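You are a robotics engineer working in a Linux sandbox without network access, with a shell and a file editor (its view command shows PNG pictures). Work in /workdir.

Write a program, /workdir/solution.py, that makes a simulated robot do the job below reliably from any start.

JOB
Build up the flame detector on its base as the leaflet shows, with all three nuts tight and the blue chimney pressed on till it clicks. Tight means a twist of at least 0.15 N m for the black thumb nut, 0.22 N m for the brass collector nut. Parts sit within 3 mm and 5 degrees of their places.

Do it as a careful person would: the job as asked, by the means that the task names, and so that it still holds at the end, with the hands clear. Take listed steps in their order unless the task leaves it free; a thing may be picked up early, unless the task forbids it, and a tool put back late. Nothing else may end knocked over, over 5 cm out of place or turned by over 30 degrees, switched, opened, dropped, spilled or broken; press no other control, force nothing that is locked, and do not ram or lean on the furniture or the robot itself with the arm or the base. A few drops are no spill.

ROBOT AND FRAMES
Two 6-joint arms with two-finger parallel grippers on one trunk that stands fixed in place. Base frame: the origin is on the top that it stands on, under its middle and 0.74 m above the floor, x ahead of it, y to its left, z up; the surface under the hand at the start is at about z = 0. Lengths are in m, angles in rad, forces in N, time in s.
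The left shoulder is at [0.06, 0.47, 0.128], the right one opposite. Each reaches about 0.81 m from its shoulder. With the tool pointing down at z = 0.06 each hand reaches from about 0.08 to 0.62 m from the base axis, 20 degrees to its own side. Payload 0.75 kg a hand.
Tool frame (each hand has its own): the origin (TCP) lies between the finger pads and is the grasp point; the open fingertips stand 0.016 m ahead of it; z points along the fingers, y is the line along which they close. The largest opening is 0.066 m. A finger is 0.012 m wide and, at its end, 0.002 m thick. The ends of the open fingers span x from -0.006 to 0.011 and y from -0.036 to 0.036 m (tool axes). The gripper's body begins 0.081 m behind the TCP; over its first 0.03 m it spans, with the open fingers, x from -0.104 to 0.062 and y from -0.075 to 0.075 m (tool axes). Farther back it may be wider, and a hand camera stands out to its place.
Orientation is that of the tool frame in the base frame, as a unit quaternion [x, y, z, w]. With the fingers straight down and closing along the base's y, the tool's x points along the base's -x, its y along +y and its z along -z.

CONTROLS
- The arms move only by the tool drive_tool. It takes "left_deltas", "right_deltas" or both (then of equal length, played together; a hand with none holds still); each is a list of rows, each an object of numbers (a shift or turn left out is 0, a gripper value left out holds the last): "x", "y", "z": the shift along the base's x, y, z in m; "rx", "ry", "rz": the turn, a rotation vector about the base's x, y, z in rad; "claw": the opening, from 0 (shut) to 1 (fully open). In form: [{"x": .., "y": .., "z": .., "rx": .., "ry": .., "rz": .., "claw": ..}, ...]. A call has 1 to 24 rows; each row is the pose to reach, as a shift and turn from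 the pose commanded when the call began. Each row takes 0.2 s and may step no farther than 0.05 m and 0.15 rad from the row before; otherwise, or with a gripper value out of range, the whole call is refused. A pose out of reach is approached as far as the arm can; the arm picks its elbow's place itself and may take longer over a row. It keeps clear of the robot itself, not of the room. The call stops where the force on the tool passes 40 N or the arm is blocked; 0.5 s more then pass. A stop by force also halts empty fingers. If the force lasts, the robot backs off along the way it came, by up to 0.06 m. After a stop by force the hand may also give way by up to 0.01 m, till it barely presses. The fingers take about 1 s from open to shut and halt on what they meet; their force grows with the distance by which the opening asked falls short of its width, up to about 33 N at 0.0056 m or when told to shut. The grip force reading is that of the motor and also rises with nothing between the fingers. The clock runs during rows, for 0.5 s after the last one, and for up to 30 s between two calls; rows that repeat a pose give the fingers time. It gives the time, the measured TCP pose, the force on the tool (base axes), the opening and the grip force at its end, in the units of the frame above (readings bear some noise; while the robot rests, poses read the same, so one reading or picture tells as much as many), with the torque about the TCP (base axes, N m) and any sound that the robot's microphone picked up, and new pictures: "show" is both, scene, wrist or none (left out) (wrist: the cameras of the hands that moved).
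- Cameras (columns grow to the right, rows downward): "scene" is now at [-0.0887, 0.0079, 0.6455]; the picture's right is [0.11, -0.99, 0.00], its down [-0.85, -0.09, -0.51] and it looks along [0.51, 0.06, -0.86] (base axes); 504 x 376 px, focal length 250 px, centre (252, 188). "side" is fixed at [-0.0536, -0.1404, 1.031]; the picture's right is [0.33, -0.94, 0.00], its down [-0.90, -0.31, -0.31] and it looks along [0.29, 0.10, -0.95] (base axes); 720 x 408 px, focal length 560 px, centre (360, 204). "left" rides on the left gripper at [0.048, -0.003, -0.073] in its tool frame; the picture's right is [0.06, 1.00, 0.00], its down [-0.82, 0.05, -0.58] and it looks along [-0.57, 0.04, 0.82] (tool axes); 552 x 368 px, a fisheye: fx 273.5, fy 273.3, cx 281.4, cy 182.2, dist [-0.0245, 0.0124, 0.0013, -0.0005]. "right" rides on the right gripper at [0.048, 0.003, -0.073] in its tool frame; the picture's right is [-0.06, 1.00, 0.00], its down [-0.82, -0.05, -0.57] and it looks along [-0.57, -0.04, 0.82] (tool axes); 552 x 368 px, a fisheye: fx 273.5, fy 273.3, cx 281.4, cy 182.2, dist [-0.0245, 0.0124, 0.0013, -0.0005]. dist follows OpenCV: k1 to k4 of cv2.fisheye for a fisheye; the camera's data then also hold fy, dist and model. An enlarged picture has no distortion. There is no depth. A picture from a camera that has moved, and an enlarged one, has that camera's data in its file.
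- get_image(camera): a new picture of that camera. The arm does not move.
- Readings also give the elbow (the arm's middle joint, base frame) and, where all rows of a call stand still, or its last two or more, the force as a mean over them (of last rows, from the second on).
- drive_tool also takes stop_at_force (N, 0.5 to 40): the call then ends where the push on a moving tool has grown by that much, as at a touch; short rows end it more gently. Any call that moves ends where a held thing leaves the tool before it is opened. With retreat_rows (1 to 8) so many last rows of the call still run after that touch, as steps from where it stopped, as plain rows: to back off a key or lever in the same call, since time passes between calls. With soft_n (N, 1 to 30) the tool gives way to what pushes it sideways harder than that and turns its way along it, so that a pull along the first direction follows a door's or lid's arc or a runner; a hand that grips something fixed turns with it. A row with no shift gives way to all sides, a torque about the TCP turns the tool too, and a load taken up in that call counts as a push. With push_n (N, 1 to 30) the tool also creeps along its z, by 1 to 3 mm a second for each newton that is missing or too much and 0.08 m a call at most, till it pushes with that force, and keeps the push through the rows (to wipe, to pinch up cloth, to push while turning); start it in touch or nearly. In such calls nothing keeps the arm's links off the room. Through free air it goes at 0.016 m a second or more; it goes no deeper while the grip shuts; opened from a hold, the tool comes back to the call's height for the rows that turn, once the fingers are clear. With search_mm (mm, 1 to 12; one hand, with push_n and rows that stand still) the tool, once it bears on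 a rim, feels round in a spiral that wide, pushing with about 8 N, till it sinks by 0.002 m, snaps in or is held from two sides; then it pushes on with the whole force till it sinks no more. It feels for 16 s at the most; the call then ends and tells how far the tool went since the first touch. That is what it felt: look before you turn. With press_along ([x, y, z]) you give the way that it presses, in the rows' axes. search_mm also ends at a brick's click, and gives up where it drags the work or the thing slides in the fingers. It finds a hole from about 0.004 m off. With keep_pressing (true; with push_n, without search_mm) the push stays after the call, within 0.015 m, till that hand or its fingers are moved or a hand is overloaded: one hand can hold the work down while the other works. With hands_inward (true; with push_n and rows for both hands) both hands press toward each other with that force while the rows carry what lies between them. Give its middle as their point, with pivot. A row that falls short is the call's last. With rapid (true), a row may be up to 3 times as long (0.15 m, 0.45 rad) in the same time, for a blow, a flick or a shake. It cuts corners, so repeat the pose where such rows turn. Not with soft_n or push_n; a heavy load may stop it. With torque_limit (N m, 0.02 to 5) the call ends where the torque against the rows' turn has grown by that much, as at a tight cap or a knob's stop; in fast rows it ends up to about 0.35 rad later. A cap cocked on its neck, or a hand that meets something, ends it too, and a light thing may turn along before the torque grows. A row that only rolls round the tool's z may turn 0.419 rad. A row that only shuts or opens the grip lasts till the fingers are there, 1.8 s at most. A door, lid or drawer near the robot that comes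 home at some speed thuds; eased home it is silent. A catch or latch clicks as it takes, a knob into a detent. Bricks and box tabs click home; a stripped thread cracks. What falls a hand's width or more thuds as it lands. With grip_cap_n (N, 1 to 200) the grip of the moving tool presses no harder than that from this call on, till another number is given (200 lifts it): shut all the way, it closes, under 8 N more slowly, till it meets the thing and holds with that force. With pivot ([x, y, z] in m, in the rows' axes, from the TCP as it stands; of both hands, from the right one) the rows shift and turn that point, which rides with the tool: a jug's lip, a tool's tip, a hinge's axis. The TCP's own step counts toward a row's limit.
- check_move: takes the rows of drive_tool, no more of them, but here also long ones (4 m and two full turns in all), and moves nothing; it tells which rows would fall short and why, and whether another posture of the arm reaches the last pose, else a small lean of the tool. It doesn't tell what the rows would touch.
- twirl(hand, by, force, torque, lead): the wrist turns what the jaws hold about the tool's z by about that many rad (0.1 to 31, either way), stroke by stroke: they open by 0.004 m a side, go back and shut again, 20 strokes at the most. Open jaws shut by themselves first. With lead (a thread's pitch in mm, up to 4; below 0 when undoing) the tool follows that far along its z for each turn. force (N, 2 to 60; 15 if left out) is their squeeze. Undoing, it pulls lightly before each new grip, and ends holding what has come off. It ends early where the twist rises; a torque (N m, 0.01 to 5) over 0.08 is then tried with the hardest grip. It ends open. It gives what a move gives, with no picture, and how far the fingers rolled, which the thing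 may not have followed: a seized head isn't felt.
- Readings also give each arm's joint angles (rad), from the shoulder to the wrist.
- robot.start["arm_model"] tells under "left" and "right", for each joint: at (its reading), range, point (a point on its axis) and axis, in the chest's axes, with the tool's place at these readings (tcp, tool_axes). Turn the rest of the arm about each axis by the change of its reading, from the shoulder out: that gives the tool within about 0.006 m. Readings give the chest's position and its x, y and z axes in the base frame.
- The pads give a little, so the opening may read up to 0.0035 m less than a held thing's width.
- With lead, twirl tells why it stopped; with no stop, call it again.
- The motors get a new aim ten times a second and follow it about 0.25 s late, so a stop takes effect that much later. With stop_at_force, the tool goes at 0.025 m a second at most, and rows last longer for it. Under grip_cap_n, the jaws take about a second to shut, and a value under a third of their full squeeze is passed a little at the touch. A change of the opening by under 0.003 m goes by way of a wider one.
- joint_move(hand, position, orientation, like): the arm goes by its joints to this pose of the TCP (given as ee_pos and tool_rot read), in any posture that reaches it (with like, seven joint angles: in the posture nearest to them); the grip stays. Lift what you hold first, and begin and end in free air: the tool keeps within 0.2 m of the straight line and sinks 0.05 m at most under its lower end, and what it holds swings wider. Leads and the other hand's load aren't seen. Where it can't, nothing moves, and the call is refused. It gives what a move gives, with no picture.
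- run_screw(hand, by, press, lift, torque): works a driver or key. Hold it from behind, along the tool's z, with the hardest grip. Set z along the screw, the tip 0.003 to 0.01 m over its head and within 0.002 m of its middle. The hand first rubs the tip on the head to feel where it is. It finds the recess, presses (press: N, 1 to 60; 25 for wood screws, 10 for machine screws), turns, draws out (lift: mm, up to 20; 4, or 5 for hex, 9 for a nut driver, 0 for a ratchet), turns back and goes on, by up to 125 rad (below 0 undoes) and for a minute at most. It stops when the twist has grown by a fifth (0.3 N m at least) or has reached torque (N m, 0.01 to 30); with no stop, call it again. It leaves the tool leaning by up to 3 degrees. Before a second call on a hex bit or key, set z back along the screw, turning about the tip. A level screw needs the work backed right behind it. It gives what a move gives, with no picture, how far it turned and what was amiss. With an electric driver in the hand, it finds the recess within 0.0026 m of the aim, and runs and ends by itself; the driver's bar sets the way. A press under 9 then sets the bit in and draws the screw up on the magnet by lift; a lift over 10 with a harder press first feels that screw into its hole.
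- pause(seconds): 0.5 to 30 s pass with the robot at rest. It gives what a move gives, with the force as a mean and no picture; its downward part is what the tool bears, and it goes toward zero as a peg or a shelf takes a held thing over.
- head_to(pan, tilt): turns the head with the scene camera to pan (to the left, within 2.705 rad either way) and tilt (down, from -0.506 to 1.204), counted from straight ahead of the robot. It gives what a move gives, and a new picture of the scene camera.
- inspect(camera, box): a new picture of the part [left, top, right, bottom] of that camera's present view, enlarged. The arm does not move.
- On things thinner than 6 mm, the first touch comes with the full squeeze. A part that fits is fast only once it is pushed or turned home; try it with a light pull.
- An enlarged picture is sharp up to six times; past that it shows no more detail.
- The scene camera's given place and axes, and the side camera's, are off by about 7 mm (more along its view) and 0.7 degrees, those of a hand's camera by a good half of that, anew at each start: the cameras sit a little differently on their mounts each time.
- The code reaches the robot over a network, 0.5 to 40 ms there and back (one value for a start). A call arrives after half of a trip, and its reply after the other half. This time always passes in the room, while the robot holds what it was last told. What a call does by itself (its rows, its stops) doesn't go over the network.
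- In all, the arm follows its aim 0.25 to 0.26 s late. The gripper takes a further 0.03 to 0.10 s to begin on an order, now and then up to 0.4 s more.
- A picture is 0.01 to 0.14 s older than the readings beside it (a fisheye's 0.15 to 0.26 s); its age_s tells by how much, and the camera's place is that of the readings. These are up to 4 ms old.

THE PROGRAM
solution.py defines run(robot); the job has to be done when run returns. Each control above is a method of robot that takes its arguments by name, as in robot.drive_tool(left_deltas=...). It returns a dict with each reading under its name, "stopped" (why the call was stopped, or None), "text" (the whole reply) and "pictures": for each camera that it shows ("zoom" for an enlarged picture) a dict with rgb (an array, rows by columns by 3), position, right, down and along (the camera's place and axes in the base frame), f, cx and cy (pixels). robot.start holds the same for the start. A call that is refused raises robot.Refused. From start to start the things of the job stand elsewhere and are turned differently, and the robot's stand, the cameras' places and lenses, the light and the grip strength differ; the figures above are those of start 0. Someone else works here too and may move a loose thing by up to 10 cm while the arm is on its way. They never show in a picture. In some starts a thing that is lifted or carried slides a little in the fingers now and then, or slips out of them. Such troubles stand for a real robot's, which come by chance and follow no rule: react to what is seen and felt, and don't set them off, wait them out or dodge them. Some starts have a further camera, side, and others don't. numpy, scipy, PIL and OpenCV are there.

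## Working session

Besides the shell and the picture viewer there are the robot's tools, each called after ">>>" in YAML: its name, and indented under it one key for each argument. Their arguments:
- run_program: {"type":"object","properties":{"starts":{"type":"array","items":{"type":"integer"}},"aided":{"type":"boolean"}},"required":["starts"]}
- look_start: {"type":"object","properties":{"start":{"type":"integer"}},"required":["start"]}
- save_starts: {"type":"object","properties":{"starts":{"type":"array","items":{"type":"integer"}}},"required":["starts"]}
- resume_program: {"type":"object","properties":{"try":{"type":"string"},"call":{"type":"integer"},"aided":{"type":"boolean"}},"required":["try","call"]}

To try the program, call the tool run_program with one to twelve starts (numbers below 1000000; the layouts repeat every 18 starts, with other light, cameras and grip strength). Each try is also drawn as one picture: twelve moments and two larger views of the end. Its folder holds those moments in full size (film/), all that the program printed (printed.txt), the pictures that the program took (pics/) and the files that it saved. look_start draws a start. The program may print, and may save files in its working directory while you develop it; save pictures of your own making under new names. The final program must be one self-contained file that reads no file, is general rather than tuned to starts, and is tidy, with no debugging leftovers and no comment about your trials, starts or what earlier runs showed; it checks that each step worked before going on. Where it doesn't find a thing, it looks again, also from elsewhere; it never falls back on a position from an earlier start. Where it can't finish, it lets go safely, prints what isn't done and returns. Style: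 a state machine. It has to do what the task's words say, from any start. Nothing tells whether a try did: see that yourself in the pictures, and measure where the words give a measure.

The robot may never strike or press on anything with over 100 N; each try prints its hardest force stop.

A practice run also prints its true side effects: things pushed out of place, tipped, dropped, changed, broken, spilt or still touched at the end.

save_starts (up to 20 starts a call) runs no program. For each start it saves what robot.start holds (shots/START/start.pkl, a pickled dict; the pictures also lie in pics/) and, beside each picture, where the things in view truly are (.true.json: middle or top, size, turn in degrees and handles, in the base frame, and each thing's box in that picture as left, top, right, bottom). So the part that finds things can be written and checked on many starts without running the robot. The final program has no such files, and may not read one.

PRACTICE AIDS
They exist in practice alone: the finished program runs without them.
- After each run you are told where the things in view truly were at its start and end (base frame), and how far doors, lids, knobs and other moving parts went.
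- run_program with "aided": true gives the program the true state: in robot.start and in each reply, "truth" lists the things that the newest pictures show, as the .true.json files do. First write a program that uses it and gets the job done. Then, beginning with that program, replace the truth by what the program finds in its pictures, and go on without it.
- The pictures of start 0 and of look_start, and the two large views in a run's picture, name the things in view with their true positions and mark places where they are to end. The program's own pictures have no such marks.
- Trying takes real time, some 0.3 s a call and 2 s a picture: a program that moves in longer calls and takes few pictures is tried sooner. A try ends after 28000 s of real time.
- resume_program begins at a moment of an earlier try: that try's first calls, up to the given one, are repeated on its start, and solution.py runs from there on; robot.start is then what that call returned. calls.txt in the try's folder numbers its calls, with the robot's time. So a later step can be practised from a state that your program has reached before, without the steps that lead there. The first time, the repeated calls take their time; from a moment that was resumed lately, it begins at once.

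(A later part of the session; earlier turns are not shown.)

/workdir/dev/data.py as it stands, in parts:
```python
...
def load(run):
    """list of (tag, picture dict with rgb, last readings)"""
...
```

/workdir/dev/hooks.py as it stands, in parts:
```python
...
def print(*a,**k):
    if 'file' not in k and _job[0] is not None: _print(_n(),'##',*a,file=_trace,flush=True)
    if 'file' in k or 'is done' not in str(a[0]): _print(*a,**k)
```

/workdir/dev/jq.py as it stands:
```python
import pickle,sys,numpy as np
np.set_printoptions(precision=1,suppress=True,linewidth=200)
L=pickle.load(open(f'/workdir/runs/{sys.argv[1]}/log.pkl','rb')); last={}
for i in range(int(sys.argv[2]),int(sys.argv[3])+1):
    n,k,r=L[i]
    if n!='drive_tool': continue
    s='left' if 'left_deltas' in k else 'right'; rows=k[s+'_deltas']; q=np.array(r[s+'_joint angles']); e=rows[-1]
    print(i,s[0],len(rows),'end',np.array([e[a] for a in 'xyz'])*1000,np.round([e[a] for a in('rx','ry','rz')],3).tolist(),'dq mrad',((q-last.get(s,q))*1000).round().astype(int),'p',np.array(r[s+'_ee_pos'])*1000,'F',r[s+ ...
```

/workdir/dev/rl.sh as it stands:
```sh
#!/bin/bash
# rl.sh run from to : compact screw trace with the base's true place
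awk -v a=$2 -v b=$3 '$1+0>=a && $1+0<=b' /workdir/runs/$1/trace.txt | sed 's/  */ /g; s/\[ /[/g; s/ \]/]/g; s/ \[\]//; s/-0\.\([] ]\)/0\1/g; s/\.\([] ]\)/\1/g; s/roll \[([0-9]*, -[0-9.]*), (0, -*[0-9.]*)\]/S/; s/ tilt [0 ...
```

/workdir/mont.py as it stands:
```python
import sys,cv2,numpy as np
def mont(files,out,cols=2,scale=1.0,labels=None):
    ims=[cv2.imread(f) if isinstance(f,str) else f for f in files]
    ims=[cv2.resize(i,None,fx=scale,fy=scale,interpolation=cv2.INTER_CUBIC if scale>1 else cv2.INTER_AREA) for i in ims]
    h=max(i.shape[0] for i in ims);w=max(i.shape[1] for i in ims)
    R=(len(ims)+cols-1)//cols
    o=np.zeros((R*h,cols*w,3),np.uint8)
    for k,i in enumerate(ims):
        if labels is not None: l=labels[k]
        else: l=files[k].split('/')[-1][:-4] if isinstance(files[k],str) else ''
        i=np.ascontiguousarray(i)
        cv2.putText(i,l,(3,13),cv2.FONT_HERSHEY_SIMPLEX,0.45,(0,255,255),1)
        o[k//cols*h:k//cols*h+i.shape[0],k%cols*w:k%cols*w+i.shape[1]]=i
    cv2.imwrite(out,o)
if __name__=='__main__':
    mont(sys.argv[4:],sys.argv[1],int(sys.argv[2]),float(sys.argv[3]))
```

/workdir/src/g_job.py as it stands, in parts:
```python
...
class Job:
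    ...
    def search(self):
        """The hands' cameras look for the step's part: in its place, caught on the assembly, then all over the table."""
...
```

```bash
cd /workdir; head -36 runs/012_start3/printed.txt | sed 's/  */ /g' | cut -c1-170; grep -h "STOPPED\|REFUSED\|push" runs/012_start3/trace.txt | cut -c1-200
```

```text
left there dq [0 0 0 0 0 0 0] p [218. 18.5 191.8] z [-0. 27.2] cmd [2. 1.5 8.2] [-27.2 -0. 0.8] t 7.3
left joint_move dq [0 6 0 7 0 0 0] p [218.1 19.2 187.8] z [-1.1 37.4] cmd [-0.1 -0.7 4. ] [-10.1 -1. -0. ] t 8.1
[]
left settled dq [ -5 -25 0 0 4 -11 -3] p [219.6 19.1 198.6] z [2.6 5. ] cmd [ 1.3 2.6 17.2] [-40.8 -16.8 -4.3] t 12.3
left pushed dq [ -2 -9 0 54 0 -54 -2] p [220.3 19.4 186.8] z [ 7.5 -4. ] cmd [ 0.6 2.3 14. ] [-31.9 -12. -4.3] t 16.0
left roll 1.2 dq [ 0 -1 0 10 0 -2 -1203] p [220.5 21. 184.5] z [6.9 2. ] cmd [ 0.4 0.7 16.3] [-37.9 -12.5 -0.2] t 18.4
left roll -1.2 dq [ 0 -2 0 2 0 -5 1192] p [220.5 20.9 184.8] z [ 6.9 -2.1] cmd [ 0.4 0.8 16. ] [-33.9 -12.4 6.4] t 20.3
left roll 1.2 dq [ 0 0 0 0 0 2 -1195] p [220.5 20.8 185.1] z [ 7.6 -2.4] cmd [ 0.4 0.9 15.7] [-33.5 -11.8 -0.2] t 22.2
left roll -1.2 dq [ 0 -2 0 0 0 0 1197] p [220.7 20.9 185.5] z [ 6.9 -2.1] cmd [ 0.2 0.8 15.3] [-33.9 -12.4 3.9] t 24.1
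left down 3 dq [ 0 0 0 5 0 -9 0] p [220.9 20.4 184.1] z [ 8.1 -5.9] cmd [ 0. 1.3 13.7] [-30. -11.2 3.9] t 25.1
left roll 1.2 dq [ 0 0 0 9 0 -5 -1188] p [220.4 20.6 182.2] z [ 7.1 -4.3] cmd [ 0.5 1.1 15.6] [-31.5 -12.5 -8.4] t 27.0
left roll -1.2 dq [ 0 -2 0 -2 0 2 1183] p [220.4 21.1 182.5] z [ 7.5 -4. ] cmd [ 0.5 0.6 15.3] [-32. -11.7 8.3] t 28.9
left there dq [ -172 -202 0 306 42 -84 -2266] p [258.9 102. 182.7] z [-37.9 -8.4] cmd [ 1.8 -0.1 2. ] [-4. -4.8 1.2] t 35.6
left joint_move dq [0 3 0 0 0 0 0] p [259. 101.9 180.8] z [-39.4 -4.2] cmd [-0.1 0.1 1.9] [-4.2 -1.5 1.5] t 36.3
[]
left settled dq [ 19 4 0 30 -37 -45 25] p [259.4 99.7 171.1] z [-1.5 1.4] cmd [1.5 0.5 0.9] [-4.7 -3.8 1.2] t 40.8
left pushed dq [ -2 7 0 43 0 -51 -4] p [259.8 100.7 154.6] z [-2.9 2.7] cmd [ 1.1 -0.5 2.4] [-6.1 -5.3 2.7] t 44.5
left roll 1.2 dq [ 0 0 0 5 0 -5 -1197] p [259.8 101. 153. ] z [-0.9 3.9] cmd [ 1.1 -0.8 4. ] [-7.2 -3.2 -2.1] t 46.4
left roll -1.2 dq [ -2 2 0 2 0 2 1197] p [260.2 101.5 152.1] z [-4.5 6.9] cmd [ 0.7 -1.3 4.9] [-10.3 -6.9 -1.6] t 48.3
left roll 1.2 dq [ 0 0 0 0 -2 0 -1192] p [260.5 101.8 151.9] z [-1.8 7.8] cmd [ 0.4 -1.6 5.1] [-11.1 -4.1 -6.4] t 50.3
left roll -1.2 dq [ 0 1 0 0 0 3 1192] p [260.1 102.4 151.2] z [-4.7 12.6] cmd [ 0.8 -2.2 5.8] [-15.9 -7. 1.2] t 52.2
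left down 3 dq [ 0 2 0 0 0 -3 0] p [260.4 101.5 150.6] z [-4.6 9.7] cmd [ 0.5 -1.3 3.4] [-13.1 -6.9 1.2] t 53.1
left roll 1.2 dq [ 0 2 0 2 0 -7 -1193] p [260.8 100.6 149.6] z [-3.3 5.4] cmd [ 0.1 -0.4 4.4] [-8.8 -5.6 -4.5] t 55.0
left roll -1.2 dq [ 0 0 0 0 0 0 1188] p [260.9 100.6 149.4] z [-1.6 7. ] cmd [ 0. -0.4 4.6] [-10.4 -4. 4. ] t 57.0
right there dq [0 0 0 0 0 0 0] p [222.3 -17.3 183.8] z [ -4.9 -36.2] cmd [-1.6 -0.1 10. ] [32.4 7.4 1. ] t 66.8
right joint_move dq [ 0 5 0 4 0 -2 0] p [222.3 -16.9 180.2] z [ -6.7 -41.9] cmd [-0. -0.4 3.6] [ 5.7 -1.8 0. ] t 67.6
[]
right settled dq [ -5 -44 0 3 16 -2 -1] p [220.5 -19.4 200.2] z [-7.6 2.4] cmd [-2.7 -1.4 15.3] [ 33.8 -12.6 2.1] t 71.9
right pushed dq [ 2 -8 0 63 0 -54 1] p [219.6 -20.4 185.1] z [-7.6 2.4] cmd [-1.8 -0.4 15.4] [ 33.8 -12.6 2.1] t 75.6
right roll 1.2 dq [ 0 0 0 3 -2 -4 1199] p [219.4 -20.4 184.6] z [-6.9 2.2] cmd [-1.6 -0.4 15.9] [ 34. -11.8 -0.1] t 78.1
right roll -1.2 dq [ 0 -2 0 0 0 -1 -1193] p [219.4 -20.2 185. ] z [-4.5 5.6] cmd [-1.6 -0.6 15.5] [30.6 -9.6 6.5] t 80.0
right roll 1.2 dq [ 2 0 0 0 0 -2 1195] p [219.4 -20.2 185.1] z [-3.7 4.7] cmd [-1.6 -0.6 15.4] [31.5 -8.7 2.8] t 82.0
right roll -1.2 dq [ 0 -2 0 0 2 5 -1199] p [218.5 -21.2 185.7] z [-7.6 2.4] cmd [-0.7 0.4 14.8] [ 33.8 -12.6 4. ] t 83.9
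right down 3 dq [ 0 0 0 2 0 -7 0] p [218.9 -19.9 185.7] z [-5.9 8.1] cmd [-1.1 -0.9 11.8] [ 28.1 -10.8 2.1] t 84.8
right roll 1.2 dq [ 0 0 0 4 0 -3 1190] p [219.2 -20. 184.8] z [-4.7 9.1] cmd [-1.4 -0.8 12.7] [27.1 -9.4 -8.5] t 86.7
right roll -1.2 dq [ 0 0 0 0 -2 2 -1185] p [219.3 -20.3 185. ] z [-3.9 7.5] cmd [-1.5 -0.5 12.5] [28.6 -9. 8.4] t 88.7
6   push [ -0.  -0. -15.] went [  0.7   0.3 -11.8] F [ 2.9 -6.7  2.4] w 66.1 [] 
6 ## left pushed dq [ -2  -9   0  54   0 -54  -2] p [220.3  19.4 186.8] z [ 7.5 -4. ] cmd [ 0.6  2.3 14. ] [-31.9 -12.   -4.3] t 16.0
19   push [ -0.  -0. -15.] went [  0.4   1.  -16.5] F [-0.2  0.1  2. ] w 29.9 [] 
19 ## left pushed dq [ -2   7   0  43   0 -51  -4] p [259.8 100.7 154.6] z [-2.9  2.7] cmd [ 1.1 -0.5  2.4] [-6.1 -5.3  2.7] t 44.5
32   push [ -0.  -0. -15.] went [ -0.9  -1.  -15.1] F [2.7 7.5 1.8] w 66.0 [] 
32 ## right pushed dq [  2  -8   0  63   0 -54   1] p [219.6 -20.4 185.1] z [-7.6  2.4] cmd [-1.8 -0.4 15.4] [ 33.8 -12.6   2.1] t 75.6
44   push [ -0.  -0. -15.] went [ -0.5   0.3 -14.9] F [0.3 0.6 1.5] w 30.0 [] 
44 ## right pushed dq [  4   9   0  40   0 -47   2] p [ 260.  -100.3  154.2] z [ 0.2 -5.7] cmd [-0.9  1.5  2.6] [12.2  0.1  4.5] t 101.3
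```

```bash
cd /workdir && dev/rl.sh 011_start5 455 530 | grep -v "^[0-9]* roll\|settle" | awk '/ S /{n++; if(n%5)next}1' | head -34; echo; grep "==\|##" runs/011_start0/trace.txt | sed -n '30,80p' | cut -c1-30 | sed 's/ == / /; s/ t .*//' | tr '\n' ';'; echo; grep -B7 "does not find" runs/011_start0/trace.txt | sed 's/  */ /g' | cut -c1-170
```

```text
455 push [-0.1 0 -15.1] went [-0.7 0.1 -12.4] F [-1.8 -2.5 -2] w 36.5 ['stopped in row 15 (right hand): the force on the tool changed by as much as wa
459 obs [0.62, 0.58, (0.53, 0.54)] p [0.8 0.4 91.2] tilt 0.2 y-165.0 change [-0.2 -0.2 0.3] [0.6 0 0] z90 yaw 138 B [254 -41] -91
461 rise 34 went [0.6 1.4 34.4] w 46.3
462 == CHECK 8 right t 988.2
466 placed [0.63, 0.59, (0.48, 0.6)] p [0.7 0.7 90.8] tilt 0.4 y-0.6 z90 yaw 138 B [254 -41] -91
466 == SCREW 8 right t 988.2
472 placed [0.63, 0.59, (0.52, 0.65)] p [0.6 0.6 90.6] tilt 0.1 y-0.0 z90 yaw 138 B [254 -41] -91
477 push [0 0 -24] went [-0.3 0.4 -24.2] F [-0.6 0.6 2.6] w 47.0 z90 y138 B [254 -41] -91
484 S M 0.03 w 36.5 [0.9 0.7 117.6] F [0.4 -1.5 0.7] g 12 z87 y97 B [254 -41] -91
489 S M 0.08 w 31.9 [-14.3 3.6 117.3] F [-4.5 -0.4 -0.3] g 13 z86 y112 B [252 -40] -95
489 ## Step 9: the brass collector nut is no longer between the fingers.
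489 == RECOVER 8 right t 1071.6
491 rise 40 went [3.9 -0.6 39.4] w 40.1
491 == CHECK 8 right t 1074.9
495 placed [0.58, 0.6, (0.49, 0.66)] p [0.8 0.4 86.2] tilt 0.4 y0.0 z86 yaw 112 B [252 -40] -95
495 == SCREW 8 right t 1074.9
501 placed [0.58, 0.58, (0.52, 0.63)] p [0.6 0.4 86.1] tilt 0.2 y-0.0 z86 yaw 112 B [252 -40] -95
508 push [0 0 -21.5] went [-0.9 0 -20.9] F [0 -0.3 2.3] w 46.9 z86 y112 B [252 -40] -95
520 tighten rolled 0.47 fast True idle 0.00
522 rise 39 went [-0.8 -1 37.3] w 46.3
523 == CHECK 8 right t 1142.8
527 placed [0.64, 0.56, (0.55, 0.63)] p [0.6 0.5 85.9] tilt 0.2 y-0.0 z86 yaw 112 B [252 -41] -96
527 ## Step 9 is done: the brass collector nut is in its place.
527 == CHOOSE 9 right t 1142.8
527 plan 0.0 right lean 0 tool [0.0, 0.01, -1.0] open 35 cpu 0.1
529 exam blue chimney True 0.76 mid [254.9 -262.3 23.8] tilt 0 moved [0.8 0.6 0.2] err [-2.1 -1.3 -0.2] tilt 0
529 == PICK 9 right t 1152.4
529 plan 0.0 right lean 0 tool [-0.0, -0.01, -1.0] open 35 cpu 0.1

150 ## Step 3 is done: the det;150 CHOOSE 3 left;153 PICK 3 right;159 CARRY 3 right;160 HOVER 3 right;166 INSERT 3 right;180 CHECK 3 right;184 SCREW 3 right;208 CHECK 3 left;212 SCREW 3 left;230 CHECK 3 left;234 SCREW 3 left;254 CHECK 3 left;258 SCREW 3 left;319 CHECK 3 left;323 SCREW 3 left;383 CHECK 3 left;387 ## Step 4 is done: the bla;387 CHOOSE 4 left;390 PICK 4 right;397 CARRY 4 right;398 HOVER 4 right;404 INSERT 4 right;409 ## Step 5: the hand's came;409 RECOVER 4 right;410 SURVEY 4 right;422 CARRY 4 right;423 HOVER 4 right;430 INSERT 4 right;443 ## Step 5: the hand's came;443 RECOVER 4 right;444 SURVEY 4 right;456 CARRY 4 right;457 HOVER 4 right;464 INSERT 4 right;480 ## DEV TIME LIMIT;480 ## calls 481 wall 3001 cpu;
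397 rise 25 went [-2.5 -1.9 26.2] w 20.6 []
397 == CARRY 4 right t 888.7
398 in hand 0.65 held [ 0.7 -0.1 11.3] axis [-23.6 0.1] change [ 0.4 -0.1 -0.1] [ 0.1 -0.1 -0.1] w 20.6
398 == HOVER 4 right t 888.7
404 obs [0.3, 0.48, (0.39, 0.43)] p [ 2.6 54.6 68. ] tilt 2.8 yaw -78.4 change [ 0.2 0. -0.1] [-0. -0. 0.] TRUE [13.3 52.8 70. ] yaw 233 tilt 2 base [251. 70.] -93
404 == INSERT 4 right t 896.1
405 settle calls 1 miss [ 0.9 -0.2 -0.8] [0. 0.2 0.1]
409 ## Step 5: the hand's camera does not find the assembly.
--
423 == HOVER 4 right t 918.0
430 obs [0.47, 0.54, (0.5, 0.55)] p [11.8 50.7 69.3] tilt 1.5 yaw -88.7 change [ 0.2 0. -0.3] [-0. 0.2 0. ] TRUE [12.4 49.7 70. ] yaw 237 tilt 1 base [251. 70.] -93
430 == INSERT 4 right t 945.2
431 settle calls 1 miss [ 0.9 -0.6 -1.2] [0.2 0.5 0.3]
435 obs [0.44, 0.55, (0.47, 0.47)] p [-6.3 48.8 60.7] tilt 0.6 yaw -73.3 change [-0.2 -0. 0.2] [ 0. -0.1 -0. ] TRUE [ 7.5 48.5 61. ] yaw 237 tilt 1 base [251. 70.] -93
438 settle calls 3 miss [ 0.6 0. -0.4] [-0.2 -0.1 0.1]
439 push [ 0.1 0. -7.4] went [-0.1 0.1 -7.6] F [ 0. -1.8 1.1] w 20.3 [] TRUE [19.8 43.1 53. ] yaw 237 tilt 1 base [251. 70.] -93
443 ## Step 5: the hand's camera does not find the assembly.
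```

```bash
cd /workdir && dev/rl.sh 011_start5 478 489 | cut -c1-110; python3 dev/jq.py 011_start5 486 489;  python3 mont.py /tmp/m.png 1 0.8 runs/011_start0/0404_obs.jpg runs/011_start0/0430_obs.jpg runs/011_start0/0435_obs.jpg
```

```text
478 roll [(45, 1.31)] M -0.04 w 45.1 [0 0.1 116.3] F [1.5 2.8 1.6] g 0 z90 y138 B [254 -41] -91
479 roll [(45, 1.31)] M 0.04 w 45.1 [-1.2 -0.7 116.3] F [-1.3 -3.8 -1.5] g 0 z90 y138 B [254 -41] -91
480 S M 0.02 w 37.9 [0.9 0.7 117.1] F [1.3 0.6 0.9] g 13 z90 y-13 B [254 -41] -91
481 S M 0.06 w 37.5 [0.4 0.9 115.5] F [0.5 1.7 0.4] g 12 z89 y193 B [254 -41] -91
482 S M 0.08 w 36.5 [-0.3 1 116.7] F [1 2.3 0] g 12 z88 y38 B [254 -41] -91
483 S M 0.01 w 36.5 [1.4 0.6 117.2] F [2.5 3.7 1.1] g 12 z88 y247 B [254 -41] -91
484 S M 0.03 w 36.5 [0.9 0.7 117.6] F [0.4 -1.5 0.7] g 12 z87 y97 B [254 -41] -91
485 S M 0.00 w 36.5 [0.7 0.1 115.8] F [0.7 2 0] g 13 z87 y-53 B [253 -42] -91
486 S M 0.07 w 36.5 [1.3 0.1 116.4] F [0.3 -1.5 0] g 13 z86 y157 B [253 -42] -91
487 S M 0.09 w 34.9 [-8.8 2.4 116] F [-2.2 -0.4 -0.2] g 12 z86 y118 B [253 -41] -92
488 S M 0.05 w 35.9 [-5.5 1.8 116.1] F [-2.2 -2.2 0.1] g 11 z86 y114 B [253 -41] -93
489 S M 0.08 w 31.9 [-14.3 3.6 117.3] F [-4.5 -0.4 -0.3] g 13 z86 y112 B [252 -40] -95
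489 ## Step 9: the brass collector nut is no longer between the fingers.
489 == RECOVER 8 right t 1071.6
486 r 19 end [-0.  0. -0.] [-0.0, 0.0, -0.0] dq mrad [0 0 0 0 0 0 0] p [252.6 -40.  121.2] F [0.3, -1.5, 0.0] t 1055.7
487 r 19 end [-0.  0. -0.] [-0.0, 0.0, -0.0] dq mrad [20 -4  0  9  7 -2 -5] p [242.5 -37.5 120.8] F [-2.2, -0.4, -0.2] t 1061.0
488 r 19 end [-0.  0. -0.] [-0.0, 0.0, -0.0] dq mrad [-7  0  0 -3 -2  0  7] p [245.8 -38.1 120.9] F [-2.2, -2.2, 0.1] t 1066.3
489 r 19 end [-0.  0. -0.] [-0.0, 0.0, -0.0] dq mrad [17 -1  0  0  5  7  2] p [237.  -36.1 122.1] F [-4.5, -0.4, -0.3] t 1071.6
```

View /tmp/m.png

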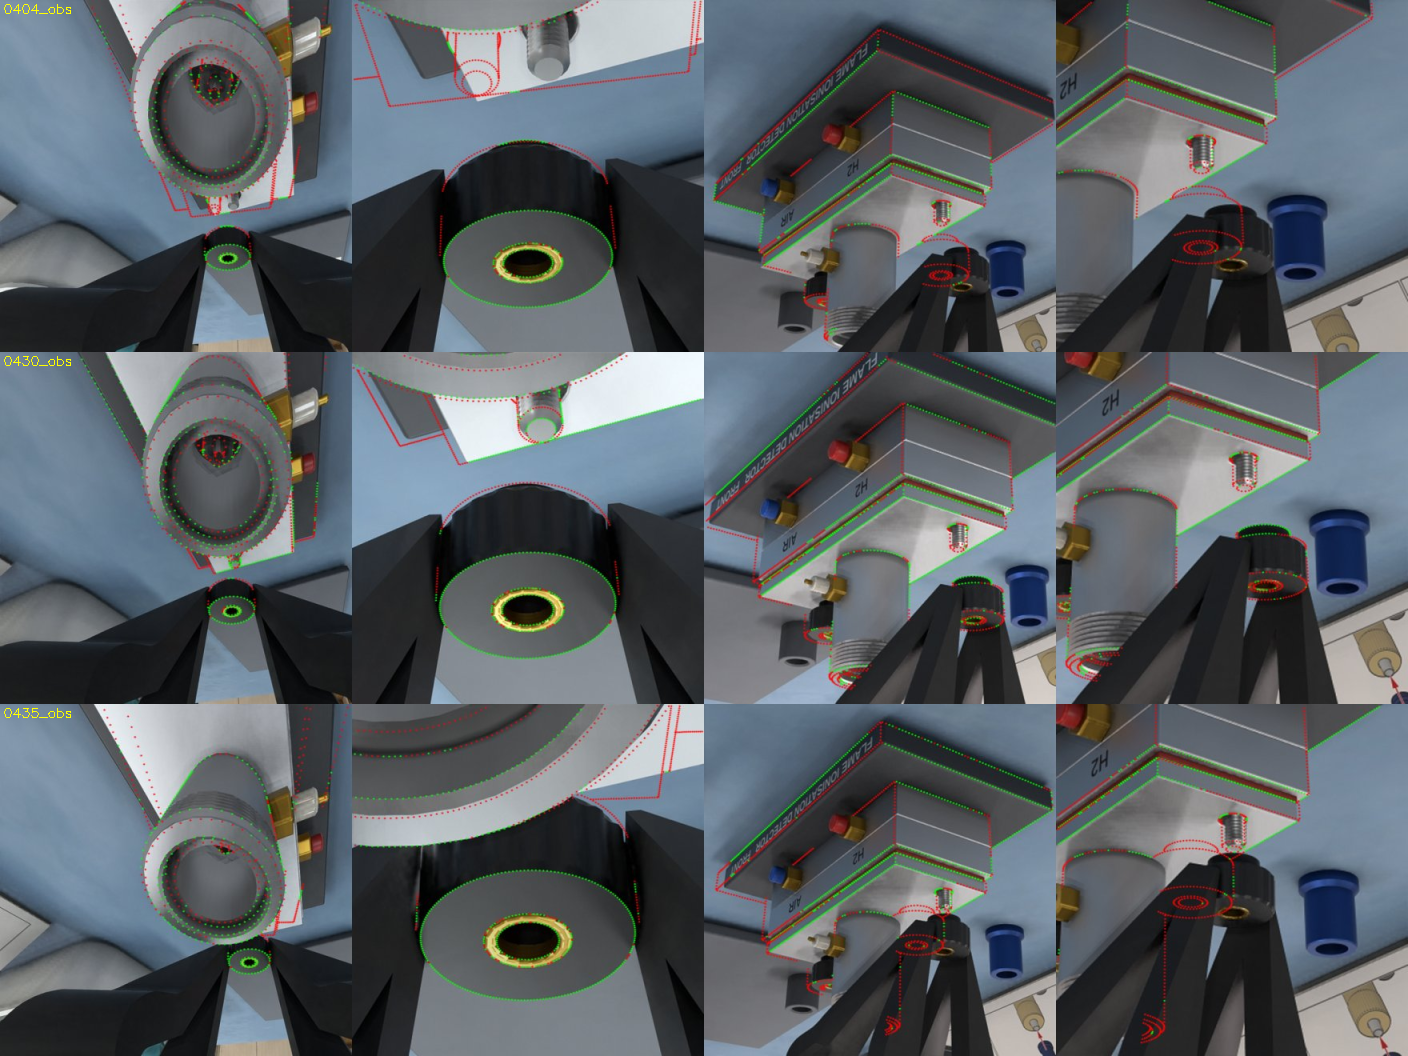

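```bash
cd /workdir && cat > dev/t_twist.py <<'EOF'
import pickle,sys,re,numpy as np
import matplotlib; matplotlib.use('Agg')
EOF
python3 -c "import matplotlib" 2>&1 | tail -1; cat > dev/t_twist.py <<'EOF'
import pickle,sys,re,numpy as np
np.set_printoptions(precision=2,suppress=True,linewidth=250)
for run in sys.argv[1:]:
    L=pickle.load(open(f'/workdir/runs/{run}/log.pkl','rb')); seq=[]
    for l in open(f'/workdir/runs/{run}/trace.txt'):
        m=re.match(r'(\d+) +roll (.*?) M (\S+) w (\S+).* g (\d+).*TRUE \[.* (\S+) *\] yaw (\S+)',l)
        if m:
            i=int(m[1]); n,k,r=L[i]; s='left' if 'left_deltas' in k else 'right'; st=eval(m[2]); q=r[s+'_joint angles'][6]*(1 if s=='right' else -1)
            seq.append((i,st[-1][1] if abs(np.linalg.norm([k[s+'_deltas'][-1][a] for a in('rx','ry','rz')]))<1e-9 else np.sign(st[-1][1])*np.linalg.norm([k[s+'_deltas'][-1][a] for a in('rx','ry','rz')]),q,float(m[3]),float(m[4]),int(m[5]),int(m[7]),len(st)))
        if 'tighten' in l:
            cmd=np.cumsum([x[1] for x in seq]); lag=cmd-np.array([x[2] for x in seq]); lag-=lag[:2].mean(); M=np.array([x[3] for x in seq]); n=[k for k,x in enumerate(seq) if x[7]==2][-1]
            if 'True' in l and float(re.search(r'\[.* (\S+) *\] yaw',prev)[1].rstrip(']'))%38<11:
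                print(run,s,seq[-1][0],'g',seq[-1][5]); a=max(n-3,0)
                print('  lag',(lag[a:]*1000).round().astype(int)); print('  M  ',(M[a:]*100).round().astype(int)); print('  yaw',np.array([x[6] for x in seq[a:]])%360)
                print('  fit',np.polyfit(lag,M,1),'res %.3f'%np.std(M-np.polyval(np.polyfit(lag,M,1),lag)))
        if '==' in l: seq=[]
        prev=l
EOF
python3 dev/t_twist.py 011_start0 011_start3 011_start5
```

```text
ModuleNotFoundError: No module named 'matplotlib'
011_start0 left 380 g 33
  lag [19 20  6 -4 35 27 31 27]
  M   [ 19  20  12 -11  19  19  22  24]
  yaw [92 91 91 91 90 89 88 87]
  fit [7.62 0.  ] res 0.041
011_start3 right 328 g 33
  lag [-1 -6 13 -2 27 22 21 18 14 16 27 31]
  M   [ 0  0 19 -1 14 16 12 11 13 10 23 27]
  yaw [125  76  73  73  72  72  72  72  72  72  71  71]
  fit [5.58 0.03] res 0.033
011_start5 right 221 g 22
  lag [ 8  6  6 -6 19 18 15 18 14 14  4 12  8  8 12 14 28 23 25 24 25]
  M   [ 6  7 10  1 20 18 12 12 14 15 13 16  7 11 15 14 20 18 19 21 23]
  yaw [287 274 273 273 272 272 271 271 271 270 270 270 270 270 270 269 269 268 268 267 267]
  fit [6.87 0.03] res 0.031
011_start5 right 315 g 22
  lag [-2 -1 12 10 27 34 28 33 35 27 28 27 29 27 29]
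  M   [ 2  2 15  4 19 20 17 16 24 18 21 20 20 22 23]
  yaw [152  85  17  17  13  12  12  11  11  10   9   9   9   8   8]
  fit [5.88 0.02] res 0.027
011_start5 right 520 g 20
  lag [ 3 -3 20  6 43 38 34 23 21 20 58 57]
  M   [-2  0 24  3 28 27 22 18 11 12 40 49]
  yaw [112 112 112 112 112 112 112 112 112 112 112 112]
  fit [ 7.56 -0.01] res 0.043
```

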